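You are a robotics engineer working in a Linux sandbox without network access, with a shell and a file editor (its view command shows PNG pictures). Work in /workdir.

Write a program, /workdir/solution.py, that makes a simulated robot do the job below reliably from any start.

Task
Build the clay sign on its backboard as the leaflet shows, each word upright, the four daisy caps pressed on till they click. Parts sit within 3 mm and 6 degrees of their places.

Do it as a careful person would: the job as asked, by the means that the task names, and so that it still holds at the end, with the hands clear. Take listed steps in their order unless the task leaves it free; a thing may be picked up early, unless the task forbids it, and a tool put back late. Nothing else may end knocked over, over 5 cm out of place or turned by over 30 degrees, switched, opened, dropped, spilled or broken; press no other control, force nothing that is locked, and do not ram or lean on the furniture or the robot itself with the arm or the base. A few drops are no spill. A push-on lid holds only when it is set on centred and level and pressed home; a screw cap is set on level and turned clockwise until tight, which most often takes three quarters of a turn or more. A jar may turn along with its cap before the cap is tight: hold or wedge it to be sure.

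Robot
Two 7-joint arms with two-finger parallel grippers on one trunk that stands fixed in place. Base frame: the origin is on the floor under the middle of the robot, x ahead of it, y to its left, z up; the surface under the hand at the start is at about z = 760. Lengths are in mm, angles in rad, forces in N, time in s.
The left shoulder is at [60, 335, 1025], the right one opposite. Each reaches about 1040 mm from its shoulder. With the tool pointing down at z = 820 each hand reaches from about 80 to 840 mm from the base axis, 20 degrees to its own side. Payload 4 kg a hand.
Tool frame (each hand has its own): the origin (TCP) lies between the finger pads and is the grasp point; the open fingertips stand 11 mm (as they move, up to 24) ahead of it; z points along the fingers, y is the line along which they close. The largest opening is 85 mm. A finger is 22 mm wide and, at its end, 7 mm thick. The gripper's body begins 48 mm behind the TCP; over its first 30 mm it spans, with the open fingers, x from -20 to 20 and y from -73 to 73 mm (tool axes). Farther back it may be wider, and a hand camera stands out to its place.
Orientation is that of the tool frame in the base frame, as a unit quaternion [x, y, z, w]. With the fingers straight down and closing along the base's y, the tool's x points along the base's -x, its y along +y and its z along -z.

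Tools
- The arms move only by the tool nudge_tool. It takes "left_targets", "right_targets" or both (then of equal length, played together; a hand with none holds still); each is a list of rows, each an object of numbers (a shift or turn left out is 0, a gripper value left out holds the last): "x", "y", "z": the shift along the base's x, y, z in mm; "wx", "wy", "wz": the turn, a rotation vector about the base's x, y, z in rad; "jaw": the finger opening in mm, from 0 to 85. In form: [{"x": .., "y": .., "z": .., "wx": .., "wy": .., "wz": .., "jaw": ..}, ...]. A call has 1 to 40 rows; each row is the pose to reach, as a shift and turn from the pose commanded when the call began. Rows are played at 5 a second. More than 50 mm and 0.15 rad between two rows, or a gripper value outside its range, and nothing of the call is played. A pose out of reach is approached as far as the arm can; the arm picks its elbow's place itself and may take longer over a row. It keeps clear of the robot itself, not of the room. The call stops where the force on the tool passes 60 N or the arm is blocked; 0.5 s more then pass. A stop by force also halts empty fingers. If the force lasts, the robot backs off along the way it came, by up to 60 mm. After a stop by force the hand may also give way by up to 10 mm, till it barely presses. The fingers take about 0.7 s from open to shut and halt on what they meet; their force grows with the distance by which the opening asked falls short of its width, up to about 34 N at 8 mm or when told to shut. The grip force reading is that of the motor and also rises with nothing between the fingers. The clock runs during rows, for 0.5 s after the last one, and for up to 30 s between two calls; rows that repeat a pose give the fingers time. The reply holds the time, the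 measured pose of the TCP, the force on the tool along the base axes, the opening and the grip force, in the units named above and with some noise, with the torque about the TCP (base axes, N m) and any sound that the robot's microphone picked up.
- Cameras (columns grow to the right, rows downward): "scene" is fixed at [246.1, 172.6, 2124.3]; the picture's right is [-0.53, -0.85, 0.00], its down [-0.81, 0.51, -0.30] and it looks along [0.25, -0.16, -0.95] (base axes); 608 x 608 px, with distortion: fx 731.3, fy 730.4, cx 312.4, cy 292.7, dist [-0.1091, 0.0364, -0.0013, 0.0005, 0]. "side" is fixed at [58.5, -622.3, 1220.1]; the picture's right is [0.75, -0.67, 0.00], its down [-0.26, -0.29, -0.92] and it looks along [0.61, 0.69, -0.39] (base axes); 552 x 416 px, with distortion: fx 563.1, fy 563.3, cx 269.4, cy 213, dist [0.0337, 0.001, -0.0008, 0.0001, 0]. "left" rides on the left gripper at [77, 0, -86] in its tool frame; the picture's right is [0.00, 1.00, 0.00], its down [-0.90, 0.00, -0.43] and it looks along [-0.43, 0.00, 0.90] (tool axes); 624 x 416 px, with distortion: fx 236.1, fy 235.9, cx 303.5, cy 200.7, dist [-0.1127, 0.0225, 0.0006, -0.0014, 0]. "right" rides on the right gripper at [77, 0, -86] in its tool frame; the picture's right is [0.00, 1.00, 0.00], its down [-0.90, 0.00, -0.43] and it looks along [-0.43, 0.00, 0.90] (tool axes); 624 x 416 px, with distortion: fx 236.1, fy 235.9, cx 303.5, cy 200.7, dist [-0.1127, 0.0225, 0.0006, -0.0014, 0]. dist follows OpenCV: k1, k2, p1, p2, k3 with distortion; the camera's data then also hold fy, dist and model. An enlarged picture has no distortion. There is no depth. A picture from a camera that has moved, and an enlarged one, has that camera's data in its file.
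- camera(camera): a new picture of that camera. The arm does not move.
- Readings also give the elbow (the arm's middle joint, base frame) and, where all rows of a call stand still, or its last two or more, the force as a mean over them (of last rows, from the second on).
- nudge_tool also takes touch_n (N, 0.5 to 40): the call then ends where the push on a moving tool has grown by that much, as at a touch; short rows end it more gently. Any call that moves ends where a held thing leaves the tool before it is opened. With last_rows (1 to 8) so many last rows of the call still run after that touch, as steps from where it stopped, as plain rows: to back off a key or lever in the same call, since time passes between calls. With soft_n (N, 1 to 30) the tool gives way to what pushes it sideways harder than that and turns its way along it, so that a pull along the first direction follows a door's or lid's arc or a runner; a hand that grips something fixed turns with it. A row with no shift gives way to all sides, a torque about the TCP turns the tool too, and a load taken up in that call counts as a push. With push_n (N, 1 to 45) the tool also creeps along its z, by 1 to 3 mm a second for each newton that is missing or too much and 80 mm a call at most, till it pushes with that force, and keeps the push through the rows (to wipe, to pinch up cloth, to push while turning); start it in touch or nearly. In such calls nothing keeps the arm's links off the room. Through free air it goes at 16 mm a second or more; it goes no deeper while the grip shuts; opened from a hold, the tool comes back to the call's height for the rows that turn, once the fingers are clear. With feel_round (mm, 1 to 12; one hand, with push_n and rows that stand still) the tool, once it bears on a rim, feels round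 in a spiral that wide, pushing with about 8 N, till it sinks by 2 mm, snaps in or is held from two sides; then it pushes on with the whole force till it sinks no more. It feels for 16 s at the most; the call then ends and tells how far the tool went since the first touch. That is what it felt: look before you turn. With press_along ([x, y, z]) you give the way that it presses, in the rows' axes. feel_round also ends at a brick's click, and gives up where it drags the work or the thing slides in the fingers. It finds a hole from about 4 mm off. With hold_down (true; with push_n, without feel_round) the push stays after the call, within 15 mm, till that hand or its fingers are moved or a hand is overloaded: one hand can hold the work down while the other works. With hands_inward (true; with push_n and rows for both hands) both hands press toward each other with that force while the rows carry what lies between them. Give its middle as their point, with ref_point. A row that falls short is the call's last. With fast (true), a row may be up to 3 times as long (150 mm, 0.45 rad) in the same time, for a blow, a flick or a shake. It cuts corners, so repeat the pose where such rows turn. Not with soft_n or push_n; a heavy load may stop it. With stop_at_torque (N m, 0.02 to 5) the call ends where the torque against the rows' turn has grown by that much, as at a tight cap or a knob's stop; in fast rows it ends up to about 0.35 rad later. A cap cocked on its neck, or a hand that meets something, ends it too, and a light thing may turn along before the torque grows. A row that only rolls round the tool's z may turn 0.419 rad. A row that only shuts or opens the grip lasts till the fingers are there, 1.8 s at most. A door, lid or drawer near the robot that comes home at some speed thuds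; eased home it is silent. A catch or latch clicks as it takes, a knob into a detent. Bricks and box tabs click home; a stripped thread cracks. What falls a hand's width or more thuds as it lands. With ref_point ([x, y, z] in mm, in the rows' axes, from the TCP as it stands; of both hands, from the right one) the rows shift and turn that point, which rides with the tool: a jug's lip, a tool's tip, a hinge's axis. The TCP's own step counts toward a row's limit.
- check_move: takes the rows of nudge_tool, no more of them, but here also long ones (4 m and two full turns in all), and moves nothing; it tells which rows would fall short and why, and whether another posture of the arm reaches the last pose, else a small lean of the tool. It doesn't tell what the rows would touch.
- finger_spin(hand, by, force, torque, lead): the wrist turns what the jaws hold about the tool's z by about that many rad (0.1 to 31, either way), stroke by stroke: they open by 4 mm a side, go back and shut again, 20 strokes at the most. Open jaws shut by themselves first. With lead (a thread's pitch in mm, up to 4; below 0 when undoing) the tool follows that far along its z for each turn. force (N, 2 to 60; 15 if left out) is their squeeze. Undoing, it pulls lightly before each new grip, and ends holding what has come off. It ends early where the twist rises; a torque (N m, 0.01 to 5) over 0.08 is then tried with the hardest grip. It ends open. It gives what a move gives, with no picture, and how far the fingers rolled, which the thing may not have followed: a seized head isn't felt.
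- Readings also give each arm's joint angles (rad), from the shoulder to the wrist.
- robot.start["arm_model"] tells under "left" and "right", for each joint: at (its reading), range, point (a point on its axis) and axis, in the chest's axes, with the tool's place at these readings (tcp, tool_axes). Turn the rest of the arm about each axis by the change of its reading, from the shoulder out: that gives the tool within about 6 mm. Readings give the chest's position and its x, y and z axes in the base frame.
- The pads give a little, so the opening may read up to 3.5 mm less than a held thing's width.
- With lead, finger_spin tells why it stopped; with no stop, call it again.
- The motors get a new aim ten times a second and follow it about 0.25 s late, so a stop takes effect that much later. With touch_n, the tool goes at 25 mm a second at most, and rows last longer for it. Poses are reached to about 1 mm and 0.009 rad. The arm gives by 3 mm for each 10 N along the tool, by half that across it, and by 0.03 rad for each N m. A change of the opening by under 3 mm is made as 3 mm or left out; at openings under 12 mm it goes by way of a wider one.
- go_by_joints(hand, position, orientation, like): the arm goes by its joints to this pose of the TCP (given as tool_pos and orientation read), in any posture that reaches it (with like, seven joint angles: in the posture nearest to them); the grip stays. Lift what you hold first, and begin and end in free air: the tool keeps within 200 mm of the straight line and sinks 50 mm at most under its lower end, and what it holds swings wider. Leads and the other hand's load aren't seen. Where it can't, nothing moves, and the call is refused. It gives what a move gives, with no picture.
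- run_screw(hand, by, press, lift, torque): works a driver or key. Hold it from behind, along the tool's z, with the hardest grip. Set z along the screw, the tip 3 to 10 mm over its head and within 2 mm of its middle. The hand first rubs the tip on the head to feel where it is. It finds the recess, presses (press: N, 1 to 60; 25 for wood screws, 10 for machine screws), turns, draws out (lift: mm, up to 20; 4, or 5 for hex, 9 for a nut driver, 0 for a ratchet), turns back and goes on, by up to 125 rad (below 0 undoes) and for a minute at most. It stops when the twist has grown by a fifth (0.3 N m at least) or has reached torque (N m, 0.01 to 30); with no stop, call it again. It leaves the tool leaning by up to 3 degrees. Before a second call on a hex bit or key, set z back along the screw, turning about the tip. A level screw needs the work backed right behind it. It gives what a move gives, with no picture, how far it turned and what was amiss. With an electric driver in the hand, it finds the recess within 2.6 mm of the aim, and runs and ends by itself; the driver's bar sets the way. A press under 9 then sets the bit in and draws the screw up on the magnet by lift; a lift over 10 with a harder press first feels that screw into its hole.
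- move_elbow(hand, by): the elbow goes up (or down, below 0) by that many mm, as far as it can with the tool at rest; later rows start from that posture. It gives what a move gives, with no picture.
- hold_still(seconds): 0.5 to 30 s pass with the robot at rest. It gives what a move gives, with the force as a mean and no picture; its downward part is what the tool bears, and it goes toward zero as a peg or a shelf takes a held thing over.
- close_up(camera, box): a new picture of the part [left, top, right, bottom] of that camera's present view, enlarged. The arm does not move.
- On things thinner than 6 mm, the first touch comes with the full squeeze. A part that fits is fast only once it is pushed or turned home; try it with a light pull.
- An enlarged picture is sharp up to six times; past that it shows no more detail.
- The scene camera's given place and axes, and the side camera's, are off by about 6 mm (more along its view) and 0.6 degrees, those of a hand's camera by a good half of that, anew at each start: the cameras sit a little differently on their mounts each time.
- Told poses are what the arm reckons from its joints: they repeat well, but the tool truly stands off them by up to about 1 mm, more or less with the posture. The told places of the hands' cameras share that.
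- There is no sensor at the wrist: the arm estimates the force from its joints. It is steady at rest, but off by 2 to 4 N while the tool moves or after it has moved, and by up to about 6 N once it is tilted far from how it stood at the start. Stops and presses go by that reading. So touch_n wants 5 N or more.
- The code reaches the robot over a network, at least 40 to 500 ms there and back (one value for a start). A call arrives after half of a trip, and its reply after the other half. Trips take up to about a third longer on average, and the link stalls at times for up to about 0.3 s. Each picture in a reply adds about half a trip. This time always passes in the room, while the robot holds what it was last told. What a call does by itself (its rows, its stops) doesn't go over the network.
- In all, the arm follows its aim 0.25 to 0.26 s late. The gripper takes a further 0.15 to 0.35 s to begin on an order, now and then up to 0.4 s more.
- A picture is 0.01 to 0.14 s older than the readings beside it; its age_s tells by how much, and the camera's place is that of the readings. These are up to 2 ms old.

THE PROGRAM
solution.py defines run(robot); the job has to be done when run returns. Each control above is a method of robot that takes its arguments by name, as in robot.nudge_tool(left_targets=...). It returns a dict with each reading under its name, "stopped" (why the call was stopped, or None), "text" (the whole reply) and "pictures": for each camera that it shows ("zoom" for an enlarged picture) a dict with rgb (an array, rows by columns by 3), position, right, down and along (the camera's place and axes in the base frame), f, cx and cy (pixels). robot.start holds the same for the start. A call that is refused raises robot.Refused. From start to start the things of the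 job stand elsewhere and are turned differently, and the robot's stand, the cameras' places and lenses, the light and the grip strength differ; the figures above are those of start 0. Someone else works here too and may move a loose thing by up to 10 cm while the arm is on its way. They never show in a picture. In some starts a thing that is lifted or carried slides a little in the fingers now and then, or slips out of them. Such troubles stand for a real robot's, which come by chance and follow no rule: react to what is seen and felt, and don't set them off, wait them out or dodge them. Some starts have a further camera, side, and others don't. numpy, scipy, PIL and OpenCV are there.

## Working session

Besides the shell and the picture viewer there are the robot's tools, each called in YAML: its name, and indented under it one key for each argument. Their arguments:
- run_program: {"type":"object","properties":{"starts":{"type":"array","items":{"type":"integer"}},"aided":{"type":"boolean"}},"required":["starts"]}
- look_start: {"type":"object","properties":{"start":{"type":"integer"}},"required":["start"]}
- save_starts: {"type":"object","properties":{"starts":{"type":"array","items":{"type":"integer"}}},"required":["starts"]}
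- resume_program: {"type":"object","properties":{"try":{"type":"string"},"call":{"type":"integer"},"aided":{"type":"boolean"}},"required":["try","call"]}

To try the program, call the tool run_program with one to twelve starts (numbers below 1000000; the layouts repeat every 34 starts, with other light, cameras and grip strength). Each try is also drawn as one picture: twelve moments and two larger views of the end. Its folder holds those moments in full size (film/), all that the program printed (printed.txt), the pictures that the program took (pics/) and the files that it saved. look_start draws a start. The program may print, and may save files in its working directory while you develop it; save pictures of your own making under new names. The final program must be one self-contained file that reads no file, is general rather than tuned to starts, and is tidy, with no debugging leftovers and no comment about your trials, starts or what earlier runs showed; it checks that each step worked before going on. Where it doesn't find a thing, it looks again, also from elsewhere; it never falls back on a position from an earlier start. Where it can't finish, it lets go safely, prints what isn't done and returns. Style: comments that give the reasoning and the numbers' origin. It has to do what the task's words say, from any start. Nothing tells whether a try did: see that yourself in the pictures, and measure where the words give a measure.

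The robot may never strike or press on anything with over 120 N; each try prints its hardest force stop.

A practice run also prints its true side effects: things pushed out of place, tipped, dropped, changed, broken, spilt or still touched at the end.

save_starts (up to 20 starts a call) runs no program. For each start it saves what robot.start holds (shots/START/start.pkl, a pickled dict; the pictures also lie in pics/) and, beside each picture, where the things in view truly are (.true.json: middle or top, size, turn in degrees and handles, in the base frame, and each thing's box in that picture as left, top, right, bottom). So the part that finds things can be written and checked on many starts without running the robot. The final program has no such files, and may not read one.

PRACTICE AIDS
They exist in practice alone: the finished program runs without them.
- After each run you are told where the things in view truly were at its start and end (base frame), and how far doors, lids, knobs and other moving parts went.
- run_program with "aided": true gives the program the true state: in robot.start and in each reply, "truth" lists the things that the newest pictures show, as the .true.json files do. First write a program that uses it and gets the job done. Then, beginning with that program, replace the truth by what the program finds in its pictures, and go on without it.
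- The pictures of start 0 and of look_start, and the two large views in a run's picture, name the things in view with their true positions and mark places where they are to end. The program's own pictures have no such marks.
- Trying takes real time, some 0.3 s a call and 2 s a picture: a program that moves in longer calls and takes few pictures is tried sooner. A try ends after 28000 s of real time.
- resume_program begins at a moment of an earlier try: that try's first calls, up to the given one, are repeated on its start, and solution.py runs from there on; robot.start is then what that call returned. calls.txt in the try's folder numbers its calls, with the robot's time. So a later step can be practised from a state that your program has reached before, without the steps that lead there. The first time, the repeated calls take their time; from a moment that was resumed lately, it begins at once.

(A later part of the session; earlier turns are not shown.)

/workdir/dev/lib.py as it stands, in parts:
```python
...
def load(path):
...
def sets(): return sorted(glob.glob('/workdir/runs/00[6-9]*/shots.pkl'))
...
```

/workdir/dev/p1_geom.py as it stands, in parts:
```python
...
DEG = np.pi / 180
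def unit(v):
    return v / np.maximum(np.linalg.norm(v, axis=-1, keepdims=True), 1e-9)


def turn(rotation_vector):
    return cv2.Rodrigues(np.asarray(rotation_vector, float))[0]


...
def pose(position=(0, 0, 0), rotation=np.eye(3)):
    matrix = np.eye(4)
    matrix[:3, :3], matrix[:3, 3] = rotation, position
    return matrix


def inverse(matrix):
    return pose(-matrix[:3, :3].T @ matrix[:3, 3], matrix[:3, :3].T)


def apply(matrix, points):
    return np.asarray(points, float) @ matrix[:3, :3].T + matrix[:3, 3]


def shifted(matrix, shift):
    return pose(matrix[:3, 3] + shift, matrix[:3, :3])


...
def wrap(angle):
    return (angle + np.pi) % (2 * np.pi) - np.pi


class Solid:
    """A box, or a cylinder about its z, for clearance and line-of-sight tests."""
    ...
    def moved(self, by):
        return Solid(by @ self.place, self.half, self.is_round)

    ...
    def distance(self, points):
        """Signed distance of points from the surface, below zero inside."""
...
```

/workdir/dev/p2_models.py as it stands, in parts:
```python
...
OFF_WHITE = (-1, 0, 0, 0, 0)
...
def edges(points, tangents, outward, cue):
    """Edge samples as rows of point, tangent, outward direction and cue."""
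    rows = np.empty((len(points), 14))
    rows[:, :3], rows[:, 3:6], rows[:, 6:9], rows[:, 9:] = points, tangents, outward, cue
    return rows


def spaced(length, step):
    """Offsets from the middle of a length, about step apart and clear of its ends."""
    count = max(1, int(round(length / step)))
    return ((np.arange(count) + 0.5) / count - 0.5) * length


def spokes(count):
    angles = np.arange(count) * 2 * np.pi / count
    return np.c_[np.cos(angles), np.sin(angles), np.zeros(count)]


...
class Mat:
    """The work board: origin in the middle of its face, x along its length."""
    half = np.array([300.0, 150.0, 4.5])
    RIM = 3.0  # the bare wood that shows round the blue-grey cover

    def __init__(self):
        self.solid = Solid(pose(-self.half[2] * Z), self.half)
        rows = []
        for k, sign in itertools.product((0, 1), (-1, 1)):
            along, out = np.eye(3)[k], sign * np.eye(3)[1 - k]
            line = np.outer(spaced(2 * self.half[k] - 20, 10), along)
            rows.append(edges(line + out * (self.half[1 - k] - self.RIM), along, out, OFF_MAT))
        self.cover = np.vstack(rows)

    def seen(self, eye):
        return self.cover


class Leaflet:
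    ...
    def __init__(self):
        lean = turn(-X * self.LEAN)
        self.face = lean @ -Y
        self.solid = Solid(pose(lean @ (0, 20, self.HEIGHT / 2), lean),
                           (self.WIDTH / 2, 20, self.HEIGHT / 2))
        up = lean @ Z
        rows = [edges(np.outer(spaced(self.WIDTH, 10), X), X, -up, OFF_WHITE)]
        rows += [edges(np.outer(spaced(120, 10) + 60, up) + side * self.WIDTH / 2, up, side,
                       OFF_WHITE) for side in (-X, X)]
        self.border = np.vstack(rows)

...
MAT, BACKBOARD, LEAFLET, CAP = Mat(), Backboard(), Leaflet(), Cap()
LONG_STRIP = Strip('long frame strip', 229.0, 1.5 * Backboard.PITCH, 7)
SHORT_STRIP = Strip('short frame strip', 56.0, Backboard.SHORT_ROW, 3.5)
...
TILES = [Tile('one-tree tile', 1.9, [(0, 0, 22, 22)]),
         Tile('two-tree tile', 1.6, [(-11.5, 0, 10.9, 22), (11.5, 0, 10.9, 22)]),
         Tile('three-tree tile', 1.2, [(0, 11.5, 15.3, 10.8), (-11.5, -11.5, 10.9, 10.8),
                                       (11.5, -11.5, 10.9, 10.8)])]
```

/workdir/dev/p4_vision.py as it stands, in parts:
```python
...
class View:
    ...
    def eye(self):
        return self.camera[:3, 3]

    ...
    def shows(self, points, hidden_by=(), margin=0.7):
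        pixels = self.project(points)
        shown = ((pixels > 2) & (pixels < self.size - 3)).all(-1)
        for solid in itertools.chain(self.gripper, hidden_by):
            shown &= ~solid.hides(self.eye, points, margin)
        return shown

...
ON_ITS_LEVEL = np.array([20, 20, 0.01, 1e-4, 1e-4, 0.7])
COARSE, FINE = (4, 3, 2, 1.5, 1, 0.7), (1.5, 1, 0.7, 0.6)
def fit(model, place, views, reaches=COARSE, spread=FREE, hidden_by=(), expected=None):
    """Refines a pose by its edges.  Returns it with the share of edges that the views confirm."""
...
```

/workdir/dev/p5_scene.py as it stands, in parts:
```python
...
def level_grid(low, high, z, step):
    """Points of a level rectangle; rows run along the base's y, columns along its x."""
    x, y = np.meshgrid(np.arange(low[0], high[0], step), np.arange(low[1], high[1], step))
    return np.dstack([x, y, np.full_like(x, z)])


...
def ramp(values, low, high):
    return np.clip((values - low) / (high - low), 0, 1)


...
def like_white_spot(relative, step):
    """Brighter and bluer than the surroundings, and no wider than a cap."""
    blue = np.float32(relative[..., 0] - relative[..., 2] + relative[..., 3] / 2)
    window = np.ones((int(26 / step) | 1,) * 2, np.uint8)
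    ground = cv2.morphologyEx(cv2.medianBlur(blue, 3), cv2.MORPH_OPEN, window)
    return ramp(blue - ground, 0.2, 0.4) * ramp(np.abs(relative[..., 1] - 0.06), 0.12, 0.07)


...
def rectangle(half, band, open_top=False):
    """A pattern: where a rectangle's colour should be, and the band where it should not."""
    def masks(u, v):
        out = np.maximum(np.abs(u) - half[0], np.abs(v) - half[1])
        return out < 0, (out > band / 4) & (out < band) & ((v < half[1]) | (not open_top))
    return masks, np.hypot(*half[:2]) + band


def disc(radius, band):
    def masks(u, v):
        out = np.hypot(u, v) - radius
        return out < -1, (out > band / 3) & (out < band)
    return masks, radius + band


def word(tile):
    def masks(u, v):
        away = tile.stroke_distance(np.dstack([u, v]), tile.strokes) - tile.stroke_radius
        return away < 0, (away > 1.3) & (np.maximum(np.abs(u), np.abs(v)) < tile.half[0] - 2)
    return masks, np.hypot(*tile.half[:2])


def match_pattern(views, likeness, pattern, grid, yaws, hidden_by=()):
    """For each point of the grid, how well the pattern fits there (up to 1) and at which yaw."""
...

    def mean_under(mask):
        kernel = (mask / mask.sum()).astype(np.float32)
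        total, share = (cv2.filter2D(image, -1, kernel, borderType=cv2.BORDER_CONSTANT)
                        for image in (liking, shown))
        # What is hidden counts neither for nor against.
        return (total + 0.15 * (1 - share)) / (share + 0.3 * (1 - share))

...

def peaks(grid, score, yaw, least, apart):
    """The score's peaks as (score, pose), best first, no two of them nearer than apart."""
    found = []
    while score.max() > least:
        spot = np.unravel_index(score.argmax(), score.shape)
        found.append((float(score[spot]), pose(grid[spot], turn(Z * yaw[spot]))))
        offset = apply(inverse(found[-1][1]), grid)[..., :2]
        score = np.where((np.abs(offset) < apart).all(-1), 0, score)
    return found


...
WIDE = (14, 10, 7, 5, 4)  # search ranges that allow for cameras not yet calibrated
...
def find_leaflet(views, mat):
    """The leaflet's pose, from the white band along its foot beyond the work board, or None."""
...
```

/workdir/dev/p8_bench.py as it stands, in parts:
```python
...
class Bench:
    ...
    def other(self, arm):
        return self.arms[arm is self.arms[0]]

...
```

```bash
cd /workdir && sed -i 's/RIM = 3.0  #/RIM = 4.5  #/' dev/p2_models.py && cat > dev/p6_parts.py <<'E'

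# ---------------------------------------------------------------------------------------------
# Finding and measuring the loose parts
# ---------------------------------------------------------------------------------------------

# For each kind of part: its likeness, its pattern, the yaws to try, the grid's step, the least
# score, and the height at which it shows best when it lies on the work board.
SEARCHES = {LONG_STRIP: (like_terracotta, rectangle(LONG_STRIP.half, 14),
                         np.arange(0, 180, 2) * DEG, 2.5, 0.5, 7),
            SHORT_STRIP: (like_terracotta, rectangle(SHORT_STRIP.half, 14),
                          np.arange(0, 180, 7.5) * DEG, 1.5, 0.4, 7),
            CAP: (like_white_spot, disc(CAP.RADIUS, 10), [0.0], 1.0, 0.35, 7)}
SEARCHES.update({tile: (like_stroke, word(tile), np.arange(0, 360, 6) * DEG, 1.2, 0.3, 14.5)
                 for tile in TILES})


def spot_parts(view, model, middle, radius, mat, hidden_by=()):
    """Where the view shows parts of one kind round a point, as (score, rough pose)."""
    likeness, pattern, yaws, step, least, height = SEARCHES[model]
    reach = radius + pattern[1]
    grid = level_grid(middle - reach, middle + reach, mat[2, 3] + height, step)
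    score, yaw = match_pattern([view], likeness, pattern, grid, yaws, hidden_by)
    score *= (np.abs(grid - middle)[..., :2] < radius).all(-1)
    return peaks(grid, score, yaw, least, model.half[:2] * 2 - 2)


def crossing(views, points):
    """Where the lines of sight to the points come closest, held lightly to the points' mean."""
    normal, target = 0.01 * np.eye(3), 0.01 * np.mean(points, 0)
    for view, point in zip(views, points):
        ray = unit(point - view.eye)
        across = np.eye(3) - np.outer(ray, ray)
        normal, target = normal + across, target + across @ point
    return np.linalg.solve(normal, target)


def attitudes(model):
    """First guesses at how a part may lie, as turns from lying flat at the yaw it shows."""
    if model is CAP:
        return [turn(axis * tilt * DEG) for tilt in (0, 35, 90, 145, 180)
                for axis in spokes(1 if tilt % 180 == 0 else 12 if tilt == 90 else 6)]
    if model is SHORT_STRIP:
        return [turn(Y * pitch * DEG) @ turn(X * roll * DEG)
                for pitch in (0, -15, 15) for roll in range(-60, 91, 30)]
    if model is LONG_STRIP:
        return [turn(X * roll * DEG) for roll in (0, -35, 35, 90)]
    return [np.eye(3)] + [turn(axis * 14 * DEG) for axis in spokes(6)]


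def measure(model, views, near, radius, mat, hidden_by=()):
    """The pose of the part that the views show within radius of a point, and its score."""
    sightings = []
    for view in views:
        found = spot_parts(view, model, near, radius, mat, hidden_by)
        if found:
            sightings.append((view, min((place for _, place in found),
                                        key=lambda place: np.linalg.norm(place[:3, 3] - near))))
    if not sightings:
        return None, 0.0
    centre = crossing([view for view, _ in sightings], [place[:3, 3] for _, place in sightings])
    if model in TILES:  # what was sighted is the word on its face
        centre = centre - Z * model.half[2]
    steepest = max(sightings, key=lambda pair: unit(pair[0].eye - centre)[2])[1]
    tries = [fit(model, pose(centre, steepest[:3, :3] @ attitude), views, (4, 3, 2, 1.5),
                 hidden_by=hidden_by) for attitude in attitudes(model)]
    tries = [fit(model, place, views, (2,) + FINE, hidden_by=hidden_by)
             for place, _ in sorted(tries, key=lambda pair: -pair[1])[:5]]
    return max(tries, key=lambda pair: pair[1])
E
cat > /tmp/t9.py <<'E'
import sys; sys.path.insert(0,'/workdir/dev')
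from lib import *
import time
NAMES={LONG_STRIP:'long',SHORT_STRIP:'shor',CAP:'dais',**{t:'word' for t in TILES}}
for f in sets():
    d=load(f); vs=d['groups']['survey']
    m,sc=fit(MAT,d['mat'],vs,WIDE+COARSE,ON_ITS_LEVEL)
    l=find_leaflet(vs,m); hid=[LEAFLET.solid.moved(l)]
    print('==',f[14:27],m[:2,3],sc)
    for model in SEARCHES:
        t0=time.time(); out=[]
        T=[t for t in d['truth'] if t['name'][:4]==NAMES[model]]; best=[[] for t in T]; false=[]
        for v in vs:
            mid=v.eye+v.camera[:3,2]*(m[2,3]-v.eye[2])/v.camera[2,2]
            for s,p in spot_parts(v,model,mid,260,m,hid):
                e=[np.linalg.norm(p[:2,3]-t['centre'][:2]) for t in T]
                if min(e)<18: best[int(np.argmin(e))].append('%.2f/%d'%(s,min(e))+('/%d'%(wrap(np.arctan2(p[1,0],p[0,0])-T[int(np.argmin(e))]['yaw']*DEG)/DEG) if model in TILES else ''))
                else: false.append('%.2f@%d,%d'%(s,*(p[:2,3]-m[:2,3])))
        print('  ',model.name[:9],' | '.join(' '.join(b) for b in best),' FALSE',' '.join(false),' %.1fs'%(time.time()-t0))
E
python3 /tmp/t9.py
```

```text
== 006_start1/sh [671.35   9.58] 0.7112837206799507
   long fram 0.68/2 0.98/0 0.83/3 | 0.61/2 0.53/10 1.00/2 0.97/1  FALSE 0.56@100,-3  5.4s
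   short fra 0.92/2 0.98/1 | 0.87/1 | 0.62/2 | 0.91/1  FALSE 0.94@121,77 0.88@73,-86 0.76@69,83 0.41@27,285 0.41@22,23 0.40@12,306 0.93@70,83 0.92@121,80 0.90@75,-83 0.88@118,-83 0.86@72,5 0.84@120,5 0.41@210,326 0.41@246,177 0.41@225,156 0.41@229,311 0.53@117,-87 0.51@70,-86 0.48@18,-312 0.41@25,-17 0.93@117,-88 0.92@72,-87 0.85@118,-12 0.85@120,76 0.84@70,2 0.72@69,80 0.42@222,-324 0.41@243,-309 0.41@219,-234 0.41@201,-210  3.4s
   daisy cap 0.92/2 0.85/3 | 0.93/2 | 0.39/9 0.64/7 | 0.88/2 0.92/2  FALSE 0.71@-262,115 0.69@44,81 0.66@-123,253 0.66@78,171 0.65@-258,161 0.63@71,264 0.61@81,207 0.61@121,188 0.60@-112,293 0.60@-153,303 0.60@-86,109 0.60@-260,180 0.57@101,167 0.54@-161,264 0.53@48,277 0.52@104,191 0.50@79,191 0.50@-118,271 0.47@-131,298 0.47@-158,281 0.47@-257,132 0.45@85,280 0.41@15,45 0.41@7,284 0.40@-184,251 0.40@-61,112 0.37@16,11 0.37@6,318 0.35@50,-27 0.91@-63,117 0.79@-16,116 0.71@200,66 0.68@73,431 0.64@75,172 0.63@59,319 0.63@89,301 0.61@203,108 0.60@77,207 0.60@70,263 0.58@113,188 0.58@125,433 0.57@33,285 0.50@201,82 0.50@82,282 0.47@76,191 0.47@44,303 0.46@97,167 0.41@209,305 0.41@226,177 0.38@45,80 0.38@202,338 0.37@97,191 0.35@235,387 0.35@54,271 0.78@-62,-116 0.77@-86,-113 0.76@-10,-138 0.62@-143,-230 0.62@-182,-168 0.48@-184,-133 0.41@-12,-112 0.41@19,-284 0.41@21,-37 0.41@-249,-124 0.40@93,-108 0.37@21,-2 0.37@20,-320 0.36@-255,-174 0.35@55,-361 0.35@57,41 0.84@-13,-117 0.81@23,73 0.73@198,71 0.65@179,-229 0.61@22,-84 0.57@186,-106 0.45@264,-245 0.42@184,-122 0.42@183,-139 0.41@222,-304 0.41@182,-155 0.41@219,-237 0.40@-56,-119 0.40@180,-171 0.40@247,-242 0.38@216,-339 0.35@254,-390  2.3s
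   one-tree  0.35/10/-142 0.75/1/1 | 0.31/11/89 |   FALSE 0.35@215,-107 0.34@209,-217  10.7s
   two-tree   | 0.45/5/0 0.73/2/0 |   FALSE   11.2s
   three-tre  | 0.37/4/179 | 0.65/2/3  FALSE 0.30@11,295 0.30@21,34 0.31@209,315 0.30@26,-27 0.30@26,-291 0.32@213,-221 0.31@223,-316  11.4s
== 006_start18/s [519.3  -40.81] 0.8353191322236763
   long fram 0.81/0 0.96/0 0.71/4 0.82/1 | 0.71/3 0.99/0 0.54/1 0.95/2  FALSE 0.57@30,-349  5.3s
   short fra  | 0.88/2 0.98/1 | 0.98/1 0.84/1 | 0.92/3 0.86/4 | 0.94/1  FALSE 0.92@71,83 0.87@120,80 0.86@72,12 0.70@119,26 0.48@53,-9 0.42@-29,-12 0.41@32,267 0.41@44,245 0.41@-8,2 0.40@132,83 0.93@121,79 0.93@118,-88 0.92@73,-82 0.92@72,82 0.87@73,-15 0.86@120,-34 0.86@121,25 0.44@226,-67 0.41@198,7 0.93@72,-86 0.86@68,81 0.83@116,-87 0.50@2,-290 0.45@135,-110 0.45@80,84 0.42@132,-98 0.41@60,-60 0.41@21,-56 0.90@117,-87 0.89@120,75 0.85@119,0 0.84@72,3 0.78@71,75 0.76@74,-86 0.43@267,-83 0.41@203,-302 0.40@185,-321  3.6s
   daisy cap 1.00/4 | 0.94/1 | 0.78/2 0.89/2 | 0.84/2 0.88/2  FALSE 0.77@-104,-49 0.76@-61,117 0.76@-139,-50 0.75@-85,114 0.71@-138,-16 0.69@108,190 0.69@-253,82 0.67@87,181 0.67@-103,-11 0.64@-78,226 0.64@-268,164 0.63@-110,239 0.62@43,82 0.60@-90,186 0.57@-256,111 0.57@-248,140 0.56@-140,-34 0.55@-236,177 0.55@-127,200 0.54@98,152 0.52@114,170 0.51@-81,207 0.50@-292,82 0.50@-219,144 0.49@-219,128 0.47@-63,-111 0.46@-216,160 0.45@-252,156 0.44@-231,99 0.43@-142,236 0.42@-122,221 0.41@-28,8 0.41@24,248 0.39@-13,111 0.37@31,282 0.37@-106,192 0.36@-35,-27 0.36@-94,233 0.36@-137,80 0.35@73,316 0.85@-64,117 0.77@-16,115 0.66@25,82 0.65@208,56 0.62@206,257 0.61@205,184 0.60@208,-91 0.60@208,-40 0.54@207,205 0.54@207,40 0.53@208,-75 0.51@206,231 0.50@208,-56 0.49@84,172 0.48@140,197 0.47@92,154 0.44@108,170 0.40@97,-64 0.38@221,337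 0.38@205,287 0.37@-79,227 0.37@195,-6 0.36@207,307 0.95@-105,-61 0.83@92,-109 0.76@-13,-116 0.76@-183,-198 0.74@-59,-116 0.74@-138,-25 0.72@-86,-114 0.71@-142,-61 0.68@25,-64 0.61@-46,-289 0.61@-274,-167 0.58@3,-118 0.57@-278,-137 0.56@-258,-114 0.55@-240,-72 0.53@-142,-41 0.52@-266,-82 0.51@-258,-98 0.48@-228,-101 0.48@-229,-122 0.45@-229,-138 0.45@-258,-163 0.42@-262,-130 0.42@-3,-284 0.41@1,-56 0.39@-178,82 0.38@-264,-54 0.38@-224,-85 0.37@-4,-315 0.37@2,-24 0.37@-245,-147 0.36@69,-413 0.35@26,-354 0.84@-66,-116 0.81@-15,-116 0.79@24,-82 0.74@25,74 0.68@137,-115 0.65@208,-113 0.64@277,-106 0.63@207,-89 0.63@206,68 0.54@207,-33 0.54@207,-59 0.54@233,-114 0.51@207,-17 0.51@206,0 0.50@206,23 0.49@6,-112 0.48@206,47 0.47@249,-111 0.41@183,-300 0.41@96,-104 0.39@-42,-290 0.37@178,-331 0.35@205,-374  2.6s
   one-tree  0.67/0/-2 | 0.31/11/-179 | 0.32/13/72  FALSE 0.32@134,-113 0.30@1,-295 0.33@234,14  11.0s
   two-tree   | 0.50/1/0 0.69/1/0 | 0.31/3/-102  FALSE   10.6s
   three-tre  | 0.33/1/-179 0.38/1/-179 | 0.58/3/0 0.52/3/6  FALSE 0.31@-24,-3 0.31@32,257 0.32@2,-296 0.30@7,-44 0.31@187,-311  12.7s
== 007_start33/s [670.91 -90.44] 0.7798950663110874
   long fram 0.72/1 0.57/11 0.99/1 0.89/2 0.92/0 | 0.65/1 1.00/1 0.79/0 0.50/17 0.98/0  FALSE 0.53@192,-253  7.1s
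   short fra 0.96/1 0.85/0 | 0.90/1 0.95/2 | 0.97/2 | 0.97/0 0.93/1  FALSE 0.92@71,81 0.83@121,78 0.76@71,27 0.69@119,23 0.50@133,81 0.48@140,96 0.42@55,14 0.41@13,18 0.41@44,246 0.40@32,269 0.40@-4,0 0.93@74,-82 0.93@71,83 0.92@119,-88 0.92@120,80 0.86@72,-1 0.84@119,-30 0.84@120,26 0.41@246,275 0.41@215,194 0.41@237,217 0.86@70,9 0.86@120,47 0.83@69,69 0.70@73,-84 0.66@118,-90 0.61@61,-86 0.60@106,-92 0.59@85,-87 0.59@130,-92 0.48@90,-11 0.43@96,-105 0.42@138,20 0.42@82,-23 0.42@-8,-332 0.41@10,-317 0.93@119,-87 0.92@74,-85 0.88@72,5 0.86@120,34 0.86@119,-19 0.83@71,62 0.41@189,-343 0.41@209,-328 0.41@209,-172 0.41@230,-195  4.2s
   daisy cap 0.88/3 0.90/2 | 0.98/2 0.93/5 | 0.79/2 0.98/2 | 0.96/6 0.91/2  FALSE 0.70@-85,113 0.67@-61,115 0.67@-255,191 0.62@-181,270 0.62@-162,286 0.62@-141,322 0.59@-104,302 0.58@88,203 0.58@-125,265 0.57@72,220 0.55@43,83 0.54@-281,101 0.49@-262,165 0.49@-124,313 0.48@-266,118 0.48@103,221 0.47@-145,276 0.45@-63,-112 0.43@-263,136 0.42@-154,302 0.41@23,250 0.41@-7,21 0.39@-112,-81 0.38@-10,-112 0.38@27,280 0.37@-10,107 0.37@-11,-9 0.35@63,312 0.35@59,241 0.87@-12,115 0.84@-65,115 0.71@193,104 0.61@195,152 0.61@68,220 0.55@191,-73 0.53@84,202 0.52@193,120 0.45@194,136 0.44@46,81 0.42@82,236 0.42@137,-69 0.41@226,274 0.41@190,-95 0.41@215,215 0.41@135,202 0.41@115,219 0.39@202,-47 0.39@99,220 0.38@224,306 0.36@261,346 0.35@137,-85 0.88@93,-101 0.81@-257,-140 0.78@-60,-115 0.77@-85,-113 0.41@41,-76 0.41@-8,-311 0.37@-15,-343 0.37@48,-43 0.36@9,-389 0.35@90,-9 0.84@-13,-117 0.80@24,-81 0.71@191,-191 0.66@137,-115 0.65@194,-23 0.53@-61,-118 0.52@323,-316 0.48@191,-110 0.48@191,-75 0.48@191,-94 0.48@191,-126 0.46@191,-142 0.45@190,-169 0.45@193,-39 0.43@2,-115 0.42@193,-59 0.41@190,-322 0.37@181,-354  3.5s
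   one-tree  0.75/1/0 | 0.31/16/-13 |   FALSE 0.35@221,-63 0.35@217,-181  15.5s
   two-tree   | 0.50/2/0 0.77/1/0 |   FALSE   11.3s
   three-tre  | 0.35/1/178 | 0.65/1/3  FALSE 0.31@-2,10 0.31@30,260 0.30@226,286 0.31@49,-67 0.31@-6,-323 0.32@191,-333 0.31@218,-176 0.30@220,-69  12.2s
== 008_start0/sh [619.83  59.85] 0.7769382835849449
   long fram 0.86/2 0.97/1 0.69/5 0.60/7 0.92/2 | 0.77/3 0.99/1 0.74/3 0.53/9 0.98/1  FALSE 0.58@95,-1 0.52@70,-306  7.5s
   short fra 0.95/2 | 0.98/1 | 0.94/6 0.94/4 | 0.97/1 0.91/1 |   FALSE 0.93@117,-88 0.92@72,-83 0.89@67,85 0.83@120,79 0.78@70,-29 0.49@108,75 0.44@54,61 0.42@79,61 0.42@132,72 0.41@9,324 0.41@135,-56 0.41@27,306 0.40@88,-23 0.40@40,37 0.93@70,83 0.93@120,77 0.90@118,-84 0.88@72,-75 0.87@72,3 0.85@118,-23 0.42@202,336 0.41@225,138 0.41@246,159 0.41@223,321 0.92@74,-85 0.91@119,-89 0.81@119,-35 0.64@74,-31 0.45@62,-26 0.41@43,-268 0.41@16,-32 0.41@-3,-13 0.40@31,-290 0.93@73,-87 0.93@118,-90 0.92@123,77 0.91@72,80 0.88@73,5 0.86@121,19 0.86@120,-36 0.41@232,-294 0.41@225,-228 0.40@217,-312 0.40@247,-252  4.2s
   daisy cap 0.92/2 | 0.90/1 0.89/1 | 0.90/5 0.89/1 | 0.95/4  FALSE 0.90@42,79 0.72@-142,253 0.71@-143,216 0.66@85,205 0.64@-31,248 0.62@-38,290 0.58@-86,109 0.58@105,190 0.57@-61,114 0.56@10,259 0.52@-248,74 0.52@68,428 0.51@97,226 0.50@-10,251 0.50@-18,293 0.50@-251,148 0.47@-248,96 0.46@-249,113 0.46@116,210 0.45@5,289 0.44@-36,274 0.41@-143,237 0.38@-255,58 0.37@-10,104 0.37@37,24 0.37@34,52 0.37@4,337 0.36@78,-14 0.35@34,383 0.86@-16,116 0.75@23,82 0.70@206,47 0.69@75,428 0.65@-41,287 0.62@-34,249 0.61@208,106 0.61@136,179 0.60@0,293 0.59@6,256 0.55@207,63 0.54@126,430 0.51@-22,293 0.51@106,185 0.49@207,79 0.49@-14,251 0.47@7,118 0.47@82,204 0.41@226,159 0.41@95,-52 0.41@203,316 0.41@-61,119 0.40@-37,265 0.39@111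,211 0.39@98,228 0.38@137,105 0.37@196,350 0.36@4,272 0.81@-11,-115 0.77@-59,-115 0.73@-86,-113 0.68@-181,-263 0.65@93,-109 0.62@-264,-103 0.56@-268,-186 0.49@-252,-120 0.48@4,-117 0.48@-249,-137 0.46@-247,-164 0.45@-181,-247 0.41@-5,-34 0.37@26,-303 0.37@-9,-2 0.35@63,-338 0.80@26,75 0.79@-14,-116 0.74@24,-82 0.71@208,56 0.69@207,-246 0.64@208,-86 0.55@138,-115 0.54@3,-114 0.51@209,72 0.48@206,-126 0.46@208,-102 0.46@205,-215 0.45@205,-196 0.45@206,-144 0.45@206,-160 0.44@-57,-117 0.44@206,-180 0.42@212,-291 0.38@211,-324 0.37@280,-261 0.36@239,-253 0.36@255,-256 0.35@247,-367  2.6s
   one-tree  0.71/0/2 0.73/0/2 | 0.32/10/48 |   FALSE   11.0s
   two-tree   | 0.60/1/0 0.79/0/0 |   FALSE   10.8s
   three-tre  | 0.36/4/90 | 0.71/0/0  FALSE 0.30@41,48 0.31@30,-280 0.31@-2,-23 0.33@239,-237 0.31@215,-303  11.2s
== 008_start28/s [570.78 -40.99] 0.7518084300825577
   long fram 0.69/1 0.59/10 0.96/2 0.80/1 0.72/2 | 0.71/2 0.51/13 1.00/1 0.63/4 0.55/9 0.88/2  FALSE 0.58@94,-3  5.4s
   short fra 0.96/0 | 0.90/0 0.95/1 | 0.65/7 0.58/8 0.95/1 | 0.95/2  FALSE 0.92@71,81 0.89@122,78 0.74@120,24 0.68@72,27 0.41@14,26 0.41@36,285 0.41@48,263 0.41@-3,8 0.93@74,-85 0.93@119,-91 0.93@122,77 0.92@71,82 0.88@73,4 0.86@121,-10 0.41@229,283 0.41@211,203 0.41@215,305 0.40@233,227 0.96@117,-88 0.94@72,-86 0.93@68,81 0.59@69,-301 0.43@87,52 0.42@105,-56 0.42@60,-58 0.41@23,-31 0.40@80,40 0.91@118,-89 0.77@119,-35 0.76@119,18 0.75@74,-87 0.75@121,75 0.74@73,3 0.69@71,80 0.42@194,-335 0.41@215,-317 0.41@206,-164 0.41@229,-188  3.6s
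   daisy cap 0.88/1 0.87/0 | 0.88/9 0.98/2 | 0.88/2 0.51/6 0.91/3 | 0.86/4 0.89/1  FALSE 0.72@-271,78 0.67@94,177 0.64@-13,273 0.63@-53,257 0.63@-86,108 0.62@106,198 0.60@-68,297 0.58@-272,153 0.58@-28,313 0.57@-269,115 0.56@-251,173 0.55@-264,134 0.55@124,186 0.53@113,165 0.52@-249,94 0.50@-61,117 0.49@-60,276 0.49@-20,293 0.46@-232,111 0.45@-234,140 0.45@-37,262 0.44@-235,156 0.41@27,266 0.41@-6,29 0.37@43,82 0.37@-10,-3 0.35@-44,307 0.74@24,82 0.69@198,220 0.68@194,-11 0.64@-18,273 0.64@-63,118 0.63@-56,258 0.61@194,111 0.59@-16,114 0.58@-33,312 0.55@196,187 0.55@195,132 0.55@6,118 0.53@96,-48 0.52@196,153 0.52@196,171 0.51@192,-81 0.51@192,-60 0.51@115,187 0.50@101,170 0.48@-25,292 0.47@-66,299 0.46@97,-64 0.43@-64,276 0.43@193,-27 0.42@-34,266 0.42@198,203 0.41@209,283 0.41@96,-80 0.40@140,186 0.39@193,-44 0.37@4,288 0.37@208,316 0.35@140,105 0.35@242,357 0.77@-60,-116 0.76@-13,-115 0.74@-87,-113 0.71@91,-109 0.67@2,-118 0.55@-247,-68 0.55@135,-54 0.53@-251,-144 0.49@-263,-160 0.49@-234,-92 0.48@-264,-54 0.47@-233,-122 0.37@6,-336 0.37@17,-52 0.37@8,-301 0.37@19,-17 0.35@54,22 0.80@24,-81 0.77@-17,-115 0.77@6,-114 0.75@190,-182 0.70@137,-116 0.69@193,11 0.68@24,74 0.55@315,-345 0.53@191,-89 0.53@191,-108 0.53@190,-134 0.53@190,-151 0.53@191,-73 0.52@-62,-118 0.51@192,-4 0.51@317,-318 0.50@192,-20 0.48@192,-36 0.41@194,-314 0.38@96,-81 0.37@189,-349 0.37@191,-54 0.37@139,-86  2.5s
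   one-tree  0.70/1/2 0.75/1/2 |  |   FALSE 0.34@217,-170  10.2s
   two-tree   | 0.46/4/-2 0.65/1/-2 |   FALSE   11.8s
   three-tre  | 0.33/2/76 | 0.75/1/0  FALSE 0.31@-1,17 0.30@36,274 0.31@214,293 0.30@219,-72 0.31@24,-42 0.31@13,-312  12.2s
== 008_start31/s [521.22  59.74] 0.738336983870206
   long fram 0.83/0 0.97/0 0.75/4 0.60/8 0.90/3 | 0.70/0 0.54/11 0.99/0 0.75/2 0.54/11 0.97/1  FALSE 0.58@98,-2  6.0s
   short fra 0.97/1 0.98/7 |  | 0.98/2 0.98/3 | 0.72/0 0.48/12 0.99/1 | 0.94/1  FALSE 0.96@121,77 0.95@70,81 0.95@73,-83 0.72@115,-90 0.58@127,-89 0.44@91,-60 0.42@109,44 0.41@38,290 0.41@82,42 0.41@22,309 0.41@34,17 0.93@121,80 0.93@70,83 0.92@73,-80 0.91@118,-83 0.88@72,6 0.86@120,5 0.42@205,321 0.41@223,173 0.41@226,303 0.40@246,195 0.92@74,-86 0.89@119,-90 0.84@74,-32 0.74@119,-36 0.55@108,-242 0.47@104,-254 0.41@-8,0 0.41@59,-6 0.41@53,-278 0.41@12,-15 0.40@119,17 0.91@120,-87 0.91@72,81 0.90@123,77 0.87@73,3 0.86@75,-86 0.86@120,-33 0.86@121,20 0.41@243,-284 0.41@225,-195 0.40@244,-218 0.40@229,-305  3.8s
   daisy cap 0.95/4 0.98/3 | 0.95/7 0.97/5 | 0.96/5 0.95/2 | 0.98/3 0.98/5  FALSE 0.75@79,275 0.73@-255,44 0.69@122,280 0.68@-251,76 0.65@103,191 0.63@81,206 0.60@-180,91 0.60@-180,109 0.59@-237,139 0.58@-261,120 0.58@-86,109 0.57@-248,99 0.57@99,276 0.56@-218,95 0.56@79,190 0.54@78,173 0.54@43,81 0.52@-183,-12 0.51@-112,-16 0.50@-257,173 0.47@-220,119 0.41@28,37 0.41@19,288 0.40@68,427 0.37@17,323 0.37@30,2 0.36@52,368 0.76@137,170 0.73@23,83 0.69@77,430 0.66@207,80 0.65@208,-47 0.63@71,274 0.63@67,317 0.62@209,150 0.60@128,432 0.59@114,280 0.59@110,318 0.55@104,191 0.54@208,101 0.51@208,117 0.51@208,133 0.50@87,319 0.50@91,276 0.49@206,-63 0.48@138,207 0.48@206,-79 0.46@69,290 0.45@-18,114 0.44@96,-44 0.43@6,118 0.41@205,301 0.41@138,186 0.39@139,106 0.39@96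,-60 0.37@112,296 0.37@200,336 0.36@73,196 0.36@231,385 0.93@-181,-309 0.79@-60,-115 0.75@-86,-113 0.75@-179,65 0.64@-260,-202 0.64@-257,-121 0.61@-14,-117 0.61@-267,-174 0.57@94,-108 0.55@-248,-146 0.53@-221,-126 0.52@-234,-185 0.51@-111,-24 0.50@-231,-110 0.50@-251,-162 0.49@-218,-144 0.49@-221,-168 0.44@-185,-33 0.42@1,-117 0.41@44,-259 0.41@-8,-20 0.37@-15,12 0.37@-180,81 0.37@51,-291 0.36@94,-325 0.35@9,59 0.88@-65,-115 0.84@-13,-116 0.78@25,-82 0.70@207,-214 0.65@209,90 0.59@208,-57 0.53@25,73 0.50@208,-87 0.50@208,-103 0.49@208,-119 0.49@207,-145 0.49@207,-170 0.48@207,-198 0.48@140,-115 0.47@275,-226 0.46@2,-115 0.42@256,-223 0.41@223,-284 0.41@237,-220 0.38@224,-318 0.37@209,-41 0.36@212,-8 0.35@262,-359  2.7s
   one-tree  0.35/6/-6 0.74/1/0 |  | 0.31/13/-99  FALSE 0.37@234,-204 0.33@234,-87  11.3s
   two-tree  0.31/5/0 | 0.37/3/0 0.63/0/0 | 0.33/2/-69  FALSE   11.3s
   three-tre 0.32/16/54 | 0.35/3/179 | 0.53/1/2 0.55/1/2  FALSE 0.30@37,31 0.31@-5,-9 0.31@50,-269 0.34@236,-204 0.31@228,-295 0.31@234,-97  11.9s
== 008_start6/sh [519.54   8.79] 0.7552307646554806
   long fram 0.68/3 0.59/8 0.97/1 0.67/5 0.58/6 0.79/1 | 0.67/3 1.00/2 0.69/1 0.93/2  FALSE   5.6s
   short fra 0.99/0 0.95/4 | 0.99/6 0.82/7 0.48/6 | 0.99/0 0.94/3 | 0.99/2 0.90/0  FALSE 0.92@70,82 0.89@121,79 0.67@119,25 0.56@71,28 0.44@-148,19 0.41@40,266 0.41@17,31 0.40@28,290 0.40@1,14 0.94@73,-82 0.93@118,-90 0.93@121,77 0.89@72,82 0.87@72,8 0.87@120,-33 0.86@120,20 0.41@220,289 0.41@205,209 0.40@204,307 0.40@228,236 0.92@72,-86 0.89@117,-89 0.70@117,-35 0.55@72,-30 0.43@-163,18 0.42@-149,18 0.41@39,-269 0.40@15,-36 0.40@27,-291 0.89@118,-88 0.84@120,76 0.84@120,1 0.83@72,4 0.80@70,82 0.78@73,-85 0.46@-85,-298 0.41@220,-289 0.41@213,-157 0.41@234,-178 0.40@207,-309  3.7s
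   daisy cap 0.89/0 | 0.88/1 0.85/1 | 1.00/1 | 0.91/1  FALSE 0.96@-142,17 0.90@-106,-5 0.83@26,-57 0.69@43,80 0.69@-180,18 0.67@-257,57 0.63@-180,34 0.63@-260,185 0.63@-12,250 0.63@-271,140 0.62@-86,108 0.61@-5,208 0.61@-259,86 0.60@74,254 0.60@36,215 0.60@90,201 0.59@-239,154 0.57@-221,104 0.56@89,222 0.56@-251,117 0.52@-60,113 0.50@32,237 0.50@-9,229 0.48@-185,52 0.46@110,221 0.44@21,258 0.43@-222,120 0.43@-226,138 0.41@-278,186 0.41@-1,35 0.41@89,238 0.41@-273,57 0.41@-111,37 0.40@-255,133 0.40@-234,75 0.40@10,210 0.37@-9,104 0.37@-4,2 0.37@22,300 0.37@126,224 0.36@4,253 0.79@24,82 0.71@192,226 0.69@-64,118 0.69@195,1 0.66@-16,116 0.65@-13,252 0.65@83,202 0.64@19,258 0.61@30,217 0.60@192,118 0.59@-10,210 0.57@7,117 0.55@193,142 0.54@82,236 0.53@192,198 0.53@192,176 0.52@194,-14 0.52@196,-87 0.51@196,-67 0.51@193,158 0.49@-14,231 0.49@195,-50 0.49@83,220 0.49@27,239 0.44@195,-30 0.44@104,200 0.42@95,-89 0.41@199,287 0.38@5,212 0.37@102,223 0.37@197,319 0.37@140,194 0.37@118,226 0.35@140,-67 0.99@-108,-14 0.88@-139,13 0.78@-180,-6 0.77@92,-108 0.75@-12,-113 0.71@-112,34 0.71@-86,-112 0.71@-60,-114 0.61@-271,-158 0.60@-179,18 0.59@3,-116 0.58@-264,-187 0.56@-233,-93 0.54@-199,-121 0.53@-262,-100 0.53@-251,-118 0.53@-143,-17 0.50@-250,-134 0.48@-239,-172 0.43@-223,-109 0.42@-185,37 0.42@18,-270 0.41@-224,-155 0.41@-255,-150 0.40@-5,-38 0.37@22,-303 0.37@-8,-6 0.36@-221,-125 0.36@-163,19 0.35@56,-336 0.90@-65,-114 0.80@24,-80 0.76@-17,-114 0.75@198,-175 0.75@7,-113 0.71@138,-115 0.70@24,75 0.64@195,16 0.54@196,-85 0.53@97,-56 0.53@197,-113 0.53@197,-141 0.52@196,-69 0.51@194,0 0.50@195,-36 0.50@198,-157 0.49@195,-15 0.45@196,-52 0.41@97,-72 0.41@201,-286 0.37@200,-318 0.36@140,-68  2.8s
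   one-tree  0.69/2/2 0.73/0/2 |  |   FALSE 0.32@223,-161  10.6s
   two-tree   | 0.62/2/0 0.69/0/0 |   FALSE   10.8s
   three-tre  | 0.33/1/178 0.35/2/178 | 0.68/0/2  FALSE 0.31@2,24 0.31@25,278 0.31@205,297 0.31@26,-280 0.31@0,-28 0.30@206,-297  11.2s
```

```bash
cd /workdir && python3 - <<'E'
import re
p='dev/p5_scene.py'; s=open(p).read()
old=s[s.index("    def mean_under(mask):"):s.index("def peaks(")]
new='''    def under(mask):
        kernel = (mask / mask.sum()).astype(np.float32)
        return (cv2.filter2D(image, -1, kernel, borderType=cv2.BORDER_CONSTANT)
                for image in (liking, shown))

    scores = []
    for yaw in yaws:
        inside, outside = masks(x * np.cos(yaw) + y * np.sin(yaw),
                                y * np.cos(yaw) - x * np.sin(yaw))
        (found, seen), (stray, seen_round) = under(inside), under(outside)
        # A thing may be partly hidden; a hidden surrounding counts neither for nor against it.
        scores.append(found / np.maximum(seen, 0.7)
                      - (stray + 0.15 * (1 - seen_round)) / (0.3 + 0.7 * seen_round))
    return np.max(scores, 0), np.asarray(yaws)[np.argmax(scores, 0)]


'''
s=s.replace(old,new)
s=s.replace('''    return ramp(blue - ground, 0.2, 0.4) * ramp(np.abs(relative[..., 1] - 0.06), 0.12, 0.07)''',
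'''    return (ramp(blue - ground, 0.2, 0.4) * ramp(relative[..., 0], 0, 0.25)
            * ramp(np.abs(relative[..., 1] - 0.06), 0.12, 0.07))''')
s=s.replace('"""Brighter and bluer than the surroundings, and no wider than a cap."""','"""Bright, colourless, richer in blue than the surroundings, and no wider than a cap."""')
open(p,'w').write(s)
p='dev/p2_models.py'; s=open(p).read()
s=s.replace("rows = [edges(np.outer(spaced(self.WIDTH, 10), X), X, -up, OFF_WHITE)]","# The card is thick, so its white face ends about 4 mm above the table.\n        rows = [edges(np.outer(spaced(self.WIDTH, 10), X) + 4 * up, X, -up, OFF_WHITE)]")
open(p,'w').write(s)
p='dev/p6_parts.py'; s=open(p).read()
s=s.replace("2.5, 0.5, 7)","2.5, 0.62, 7)").replace("1.5, 0.4, 7)","1.5, 0.5, 7)").replace("1.0, 0.35, 7)","1.0, 0.45, 7)").replace("1.2, 0.3, 14.5)","1.2, 0.42, 14.5)")
s=s.replace('''def crossing(''','''class Part:
    """A part and its pose; doubt is how far its true outline may lie outside that pose's."""

    def __init__(self, model, place, doubt):
        self.model, self.place, self.doubt = model, place, doubt

    @property
    def position(self):
        return self.place[:3, 3]

    @property
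    def solid(self):
        solid = self.model.solid.moved(self.place)
        return Solid(solid.place, solid.half + self.doubt, solid.is_round)


def spot_tiles(view, middle, radius, mat, hidden_by):
    """Matches the three words, but only where strokes lie thick, which saves much time."""
    grid = level_grid(middle - radius, middle + radius, mat[2, 3] + 2 * TILES[0].half[2], 1.5)
    score, yaw = match_pattern([view], like_stroke, disc(22, 16), grid, [0.0], hidden_by)
    found = []
    for _, near in peaks(grid, score, yaw, 0.1, 40):
        words = [(score, tile, place) for tile in TILES
                 for score, place in spot_parts(view, tile, near[:3, 3], 14, mat, hidden_by)]
        found += sorted(words, key=lambda entry: entry[0])[-1:]
    return found


def survey(views, mat, hidden_by):
    """All loose parts that wide views show, the surest of each kind first.

    Large parts go first and then hide what they cover, lest a piece of one pass for a small one.
    """
    parts = []
    for kind in (LONG_STRIP, TILES[0], SHORT_STRIP, CAP):
        found, covered = [], list(hidden_by) + [part.solid for part in parts]
        for view in views:
            sight = view.camera[:3, 2]
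            middle = view.eye + sight * (mat[2, 3] - view.eye[2]) / sight[2]
            if kind in TILES:
                spotted = spot_tiles(view, middle, 300, mat, covered)
            else:
                spotted = [(score, kind, place)
                           for score, place in spot_parts(view, kind, middle, 280, mat, covered)]
            for score, model, place in spotted:
                ray = unit(place[:3, 3] - view.eye)
                if (np.abs(apply(inverse(mat), place[:3, 3])[:2]) > MAT.half[:2]).any():
                    place = shifted(place, ray / -ray[2] * 2 * MAT.half[2])  # on the table
                place = shifted(place, Z * (model.half[2] - SEARCHES[model][5]))
                # The steeper the view, the less an error in height shifts the place.
                found.append((score - 0.3 * ray[2], Part(model, place, 5)))
        for _, part in sorted(found, key=lambda entry: -entry[0]):
            if all(other.solid.distance(part.position) > 4 for other in parts):
                parts.append(part)
    return parts


def crossing(''')
open(p,'w').write(s)
E
cat > /tmp/t9.py <<'E'
import sys; sys.path.insert(0,'/workdir/dev')
from lib import *
import time
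NAMES={LONG_STRIP:'long',SHORT_STRIP:'shor',CAP:'dais',**{t:'word' for t in TILES}}
for f in sets():
    d=load(f); vs=d['groups']['survey']
    m,sc=fit(MAT,d['mat'],vs,WIDE+COARSE,ON_ITS_LEVEL)
    l=find_leaflet(vs,m); hid=[LEAFLET.solid.moved(l)]
    t0=time.time(); parts=survey(vs,m,hid); out=[]; used=set()
    for p in parts:
        T=[t for t in d['truth'] if t['name'][:4]==NAMES[p.model]]
        e=[np.linalg.norm(p.position[:2]-t['centre'][:2]) for t in T]
        if min(e)<15: out.append('%s%d'%(NAMES[p.model][0],min(e))); used.add(id(T[int(np.argmin(e))]))
        else: out.append('FALSE-%s@%d,%d'%(NAMES[p.model][0],*(p.position[:2]-m[:2,3])))
    print(f[14:27],' '.join(out),'MISSED',[t['centre'] for t in d['truth'] if t['name'][:4] in NAMES.values() and id(t) not in used],'%.1fs'%(time.time()-t0),[apply(inverse(l),t['centre'])[1].round(1) for t in d['truth'] if 'leaflet' in t['name']])
E
python3 /tmp/t9.py; python3 /tmp/t7.py | head -18 | cut -c1-140 | awk 'NR%3==0'
```

```text
006_start1/sh l2 l0 w2 w2 w2 s3 s1 s1 s2 d2 d2 d2 FALSE-d@24,73 FALSE-d@186,-229 FALSE-d@208,64 FALSE-d@211,104 FALSE-d@77,439 FALSE-d@22,-84 d1 FALSE-d@195,-104 FALSE-d@131,442 FALSE-d@189,-173 FALSE-d@191,-148 MISSED [] 18.7s [np.float64(96.5)]
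006_start18/s l0 l0 w0 w0 w4 s0 s1 s1 s3 d3 d1 d2 d2 FALSE-d@24,-82 FALSE-d@212,185 FALSE-d@24,75 FALSE-d@213,44 FALSE-d@284,-104 FALSE-d@79,439 FALSE-d@214,-111 FALSE-d@211,75 FALSE-d@211,262 FALSE-d@213,-86 FALSE-d@213,-43 FALSE-d@247,-108 FALSE-d@211,234 FALSE-d@212,-19 FALSE-d@133,440 FALSE-d@231,-128 MISSED [[372.0, -235.0, 773.0]] 20.6s [np.float64(98.5)]
007_start33/s l0 l1 w2 w1 w1 s1 s0 s0 s2 d1 d4 d1 d2 FALSE-d@24,-81 FALSE-d@198,-191 FALSE-d@201,103 FALSE-d@76,438 FALSE-d@200,-20 FALSE-d@25,75 FALSE-d@203,150 FALSE-d@198,-82 FALSE-d@198,-131 FALSE-d@198,-151 FALSE-d@130,439 FALSE-d@198,-105 MISSED [] 20.8s [np.float64(95.8)]
008_start0/sh l1 l1 w0 w0 w0 s2 s1 s0 s0 d2 d2 d1 d1 FALSE-d@23,82 FALSE-d@24,-82 FALSE-d@213,-247 FALSE-d@216,63 FALSE-d@215,-84 FALSE-d@78,437 FALSE-d@213,44 FALSE-d@215,105 FALSE-d@212,-105 FALSE-d@213,-170 FALSE-d@213,-205 FALSE-d@213,-129 FALSE-d@213,-150 FALSE-d@130,439 MISSED [[559.0, -310.0, 767.0]] 20.0s [np.float64(96.5)]
008_start28/s l1 l2 w1 w1 w1 s0 s0 s3 s3 d4 d2 d1 d2 FALSE-d@24,-81 FALSE-d@24,82 FALSE-d@197,-183 FALSE-d@201,111 FALSE-d@199,15 FALSE-d@200,-18 FALSE-d@203,222 FALSE-d@79,438 FALSE-d@202,189 FALSE-d@202,159 FALSE-d@197,-124 FALSE-d@197,-155 FALSE-d@197,-104 FALSE-d@197,-83 FALSE-d@133,439 FALSE-d@198,-59 MISSED [] 19.8s [np.float64(96.7)]
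008_start31/s l0 l0 w1 w1 w1 s0 s1 s2 s1 d1 d1 d3 d1 FALSE-d@25,-82 FALSE-d@23,83 FALSE-d@212,-216 FALSE-d@214,80 FALSE-d@215,149 FALSE-d@79,438 FALSE-d@213,-56 FALSE-d@214,112 FALSE-d@213,-119 FALSE-d@213,-171 FALSE-d@213,-85 FALSE-d@213,-145 FALSE-d@132,441 FALSE-d@-260,173 MISSED [[367.0, -249.0, 770.0]] 19.5s [np.float64(96.6)]
008_start6/sh l2 l1 w1 w1 w1 s3 s1 s1 s2 d2 d1 d0 d1 FALSE-d@24,82 FALSE-d@25,-81 FALSE-d@204,-176 FALSE-d@198,117 FALSE-d@197,228 FALSE-d@201,-4 FALSE-d@-264,186 FALSE-d@80,438 FALSE-d@200,20 FALSE-d@197,199 FALSE-d@198,136 FALSE-d@197,176 FALSE-d@202,-110 FALSE-d@203,-139 FALSE-d@201,-75 FALSE-d@201,-33 FALSE-d@133,439 MISSED [] 20.9s [np.float64(98.0)]
4 [-0.1  -0.56] -89.9 [ 2.92 -1.59] -90.8 2.0 | 5 [ 0.37 -0.38] -89.8 [-0.64 -1.57] -90.4 1.9
10 [0.44 2.21] -90.1 [0.27 2.96] -90.3 1.9 | 11 [ 0.27 -0.55] -90.0 [ 0.38 -3.05] -90.4 2.0
16 [ 0.64 -7.75] -90.3 [-0.39 -3.53] -90.0 1.9 | 17 [-3.03 -0.54] -90.3 [-2.41 -1.52] -90.6 1.9
22 [-3.15 -5.45] -90.1 [-4.73 -2.11] -90.2 1.9 | 23 [-1.87  0.5 ] -90.1 [-2.05 -0.51] -90.5 1.9
28 [-0.79 -3.75] -89.9 [-0.85 -1.28] -89.8 1.9 | 29 [ 1.14 -1.38] -90.0 [1.11 0.85] -89.8 1.9
34 [1.02 1.12] -90.2 [1.08 0.28] -90.1 2.0 | 35 [ 1.54 -0.51] -90.2 [-2.17  0.46] -89.4 1.9
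```

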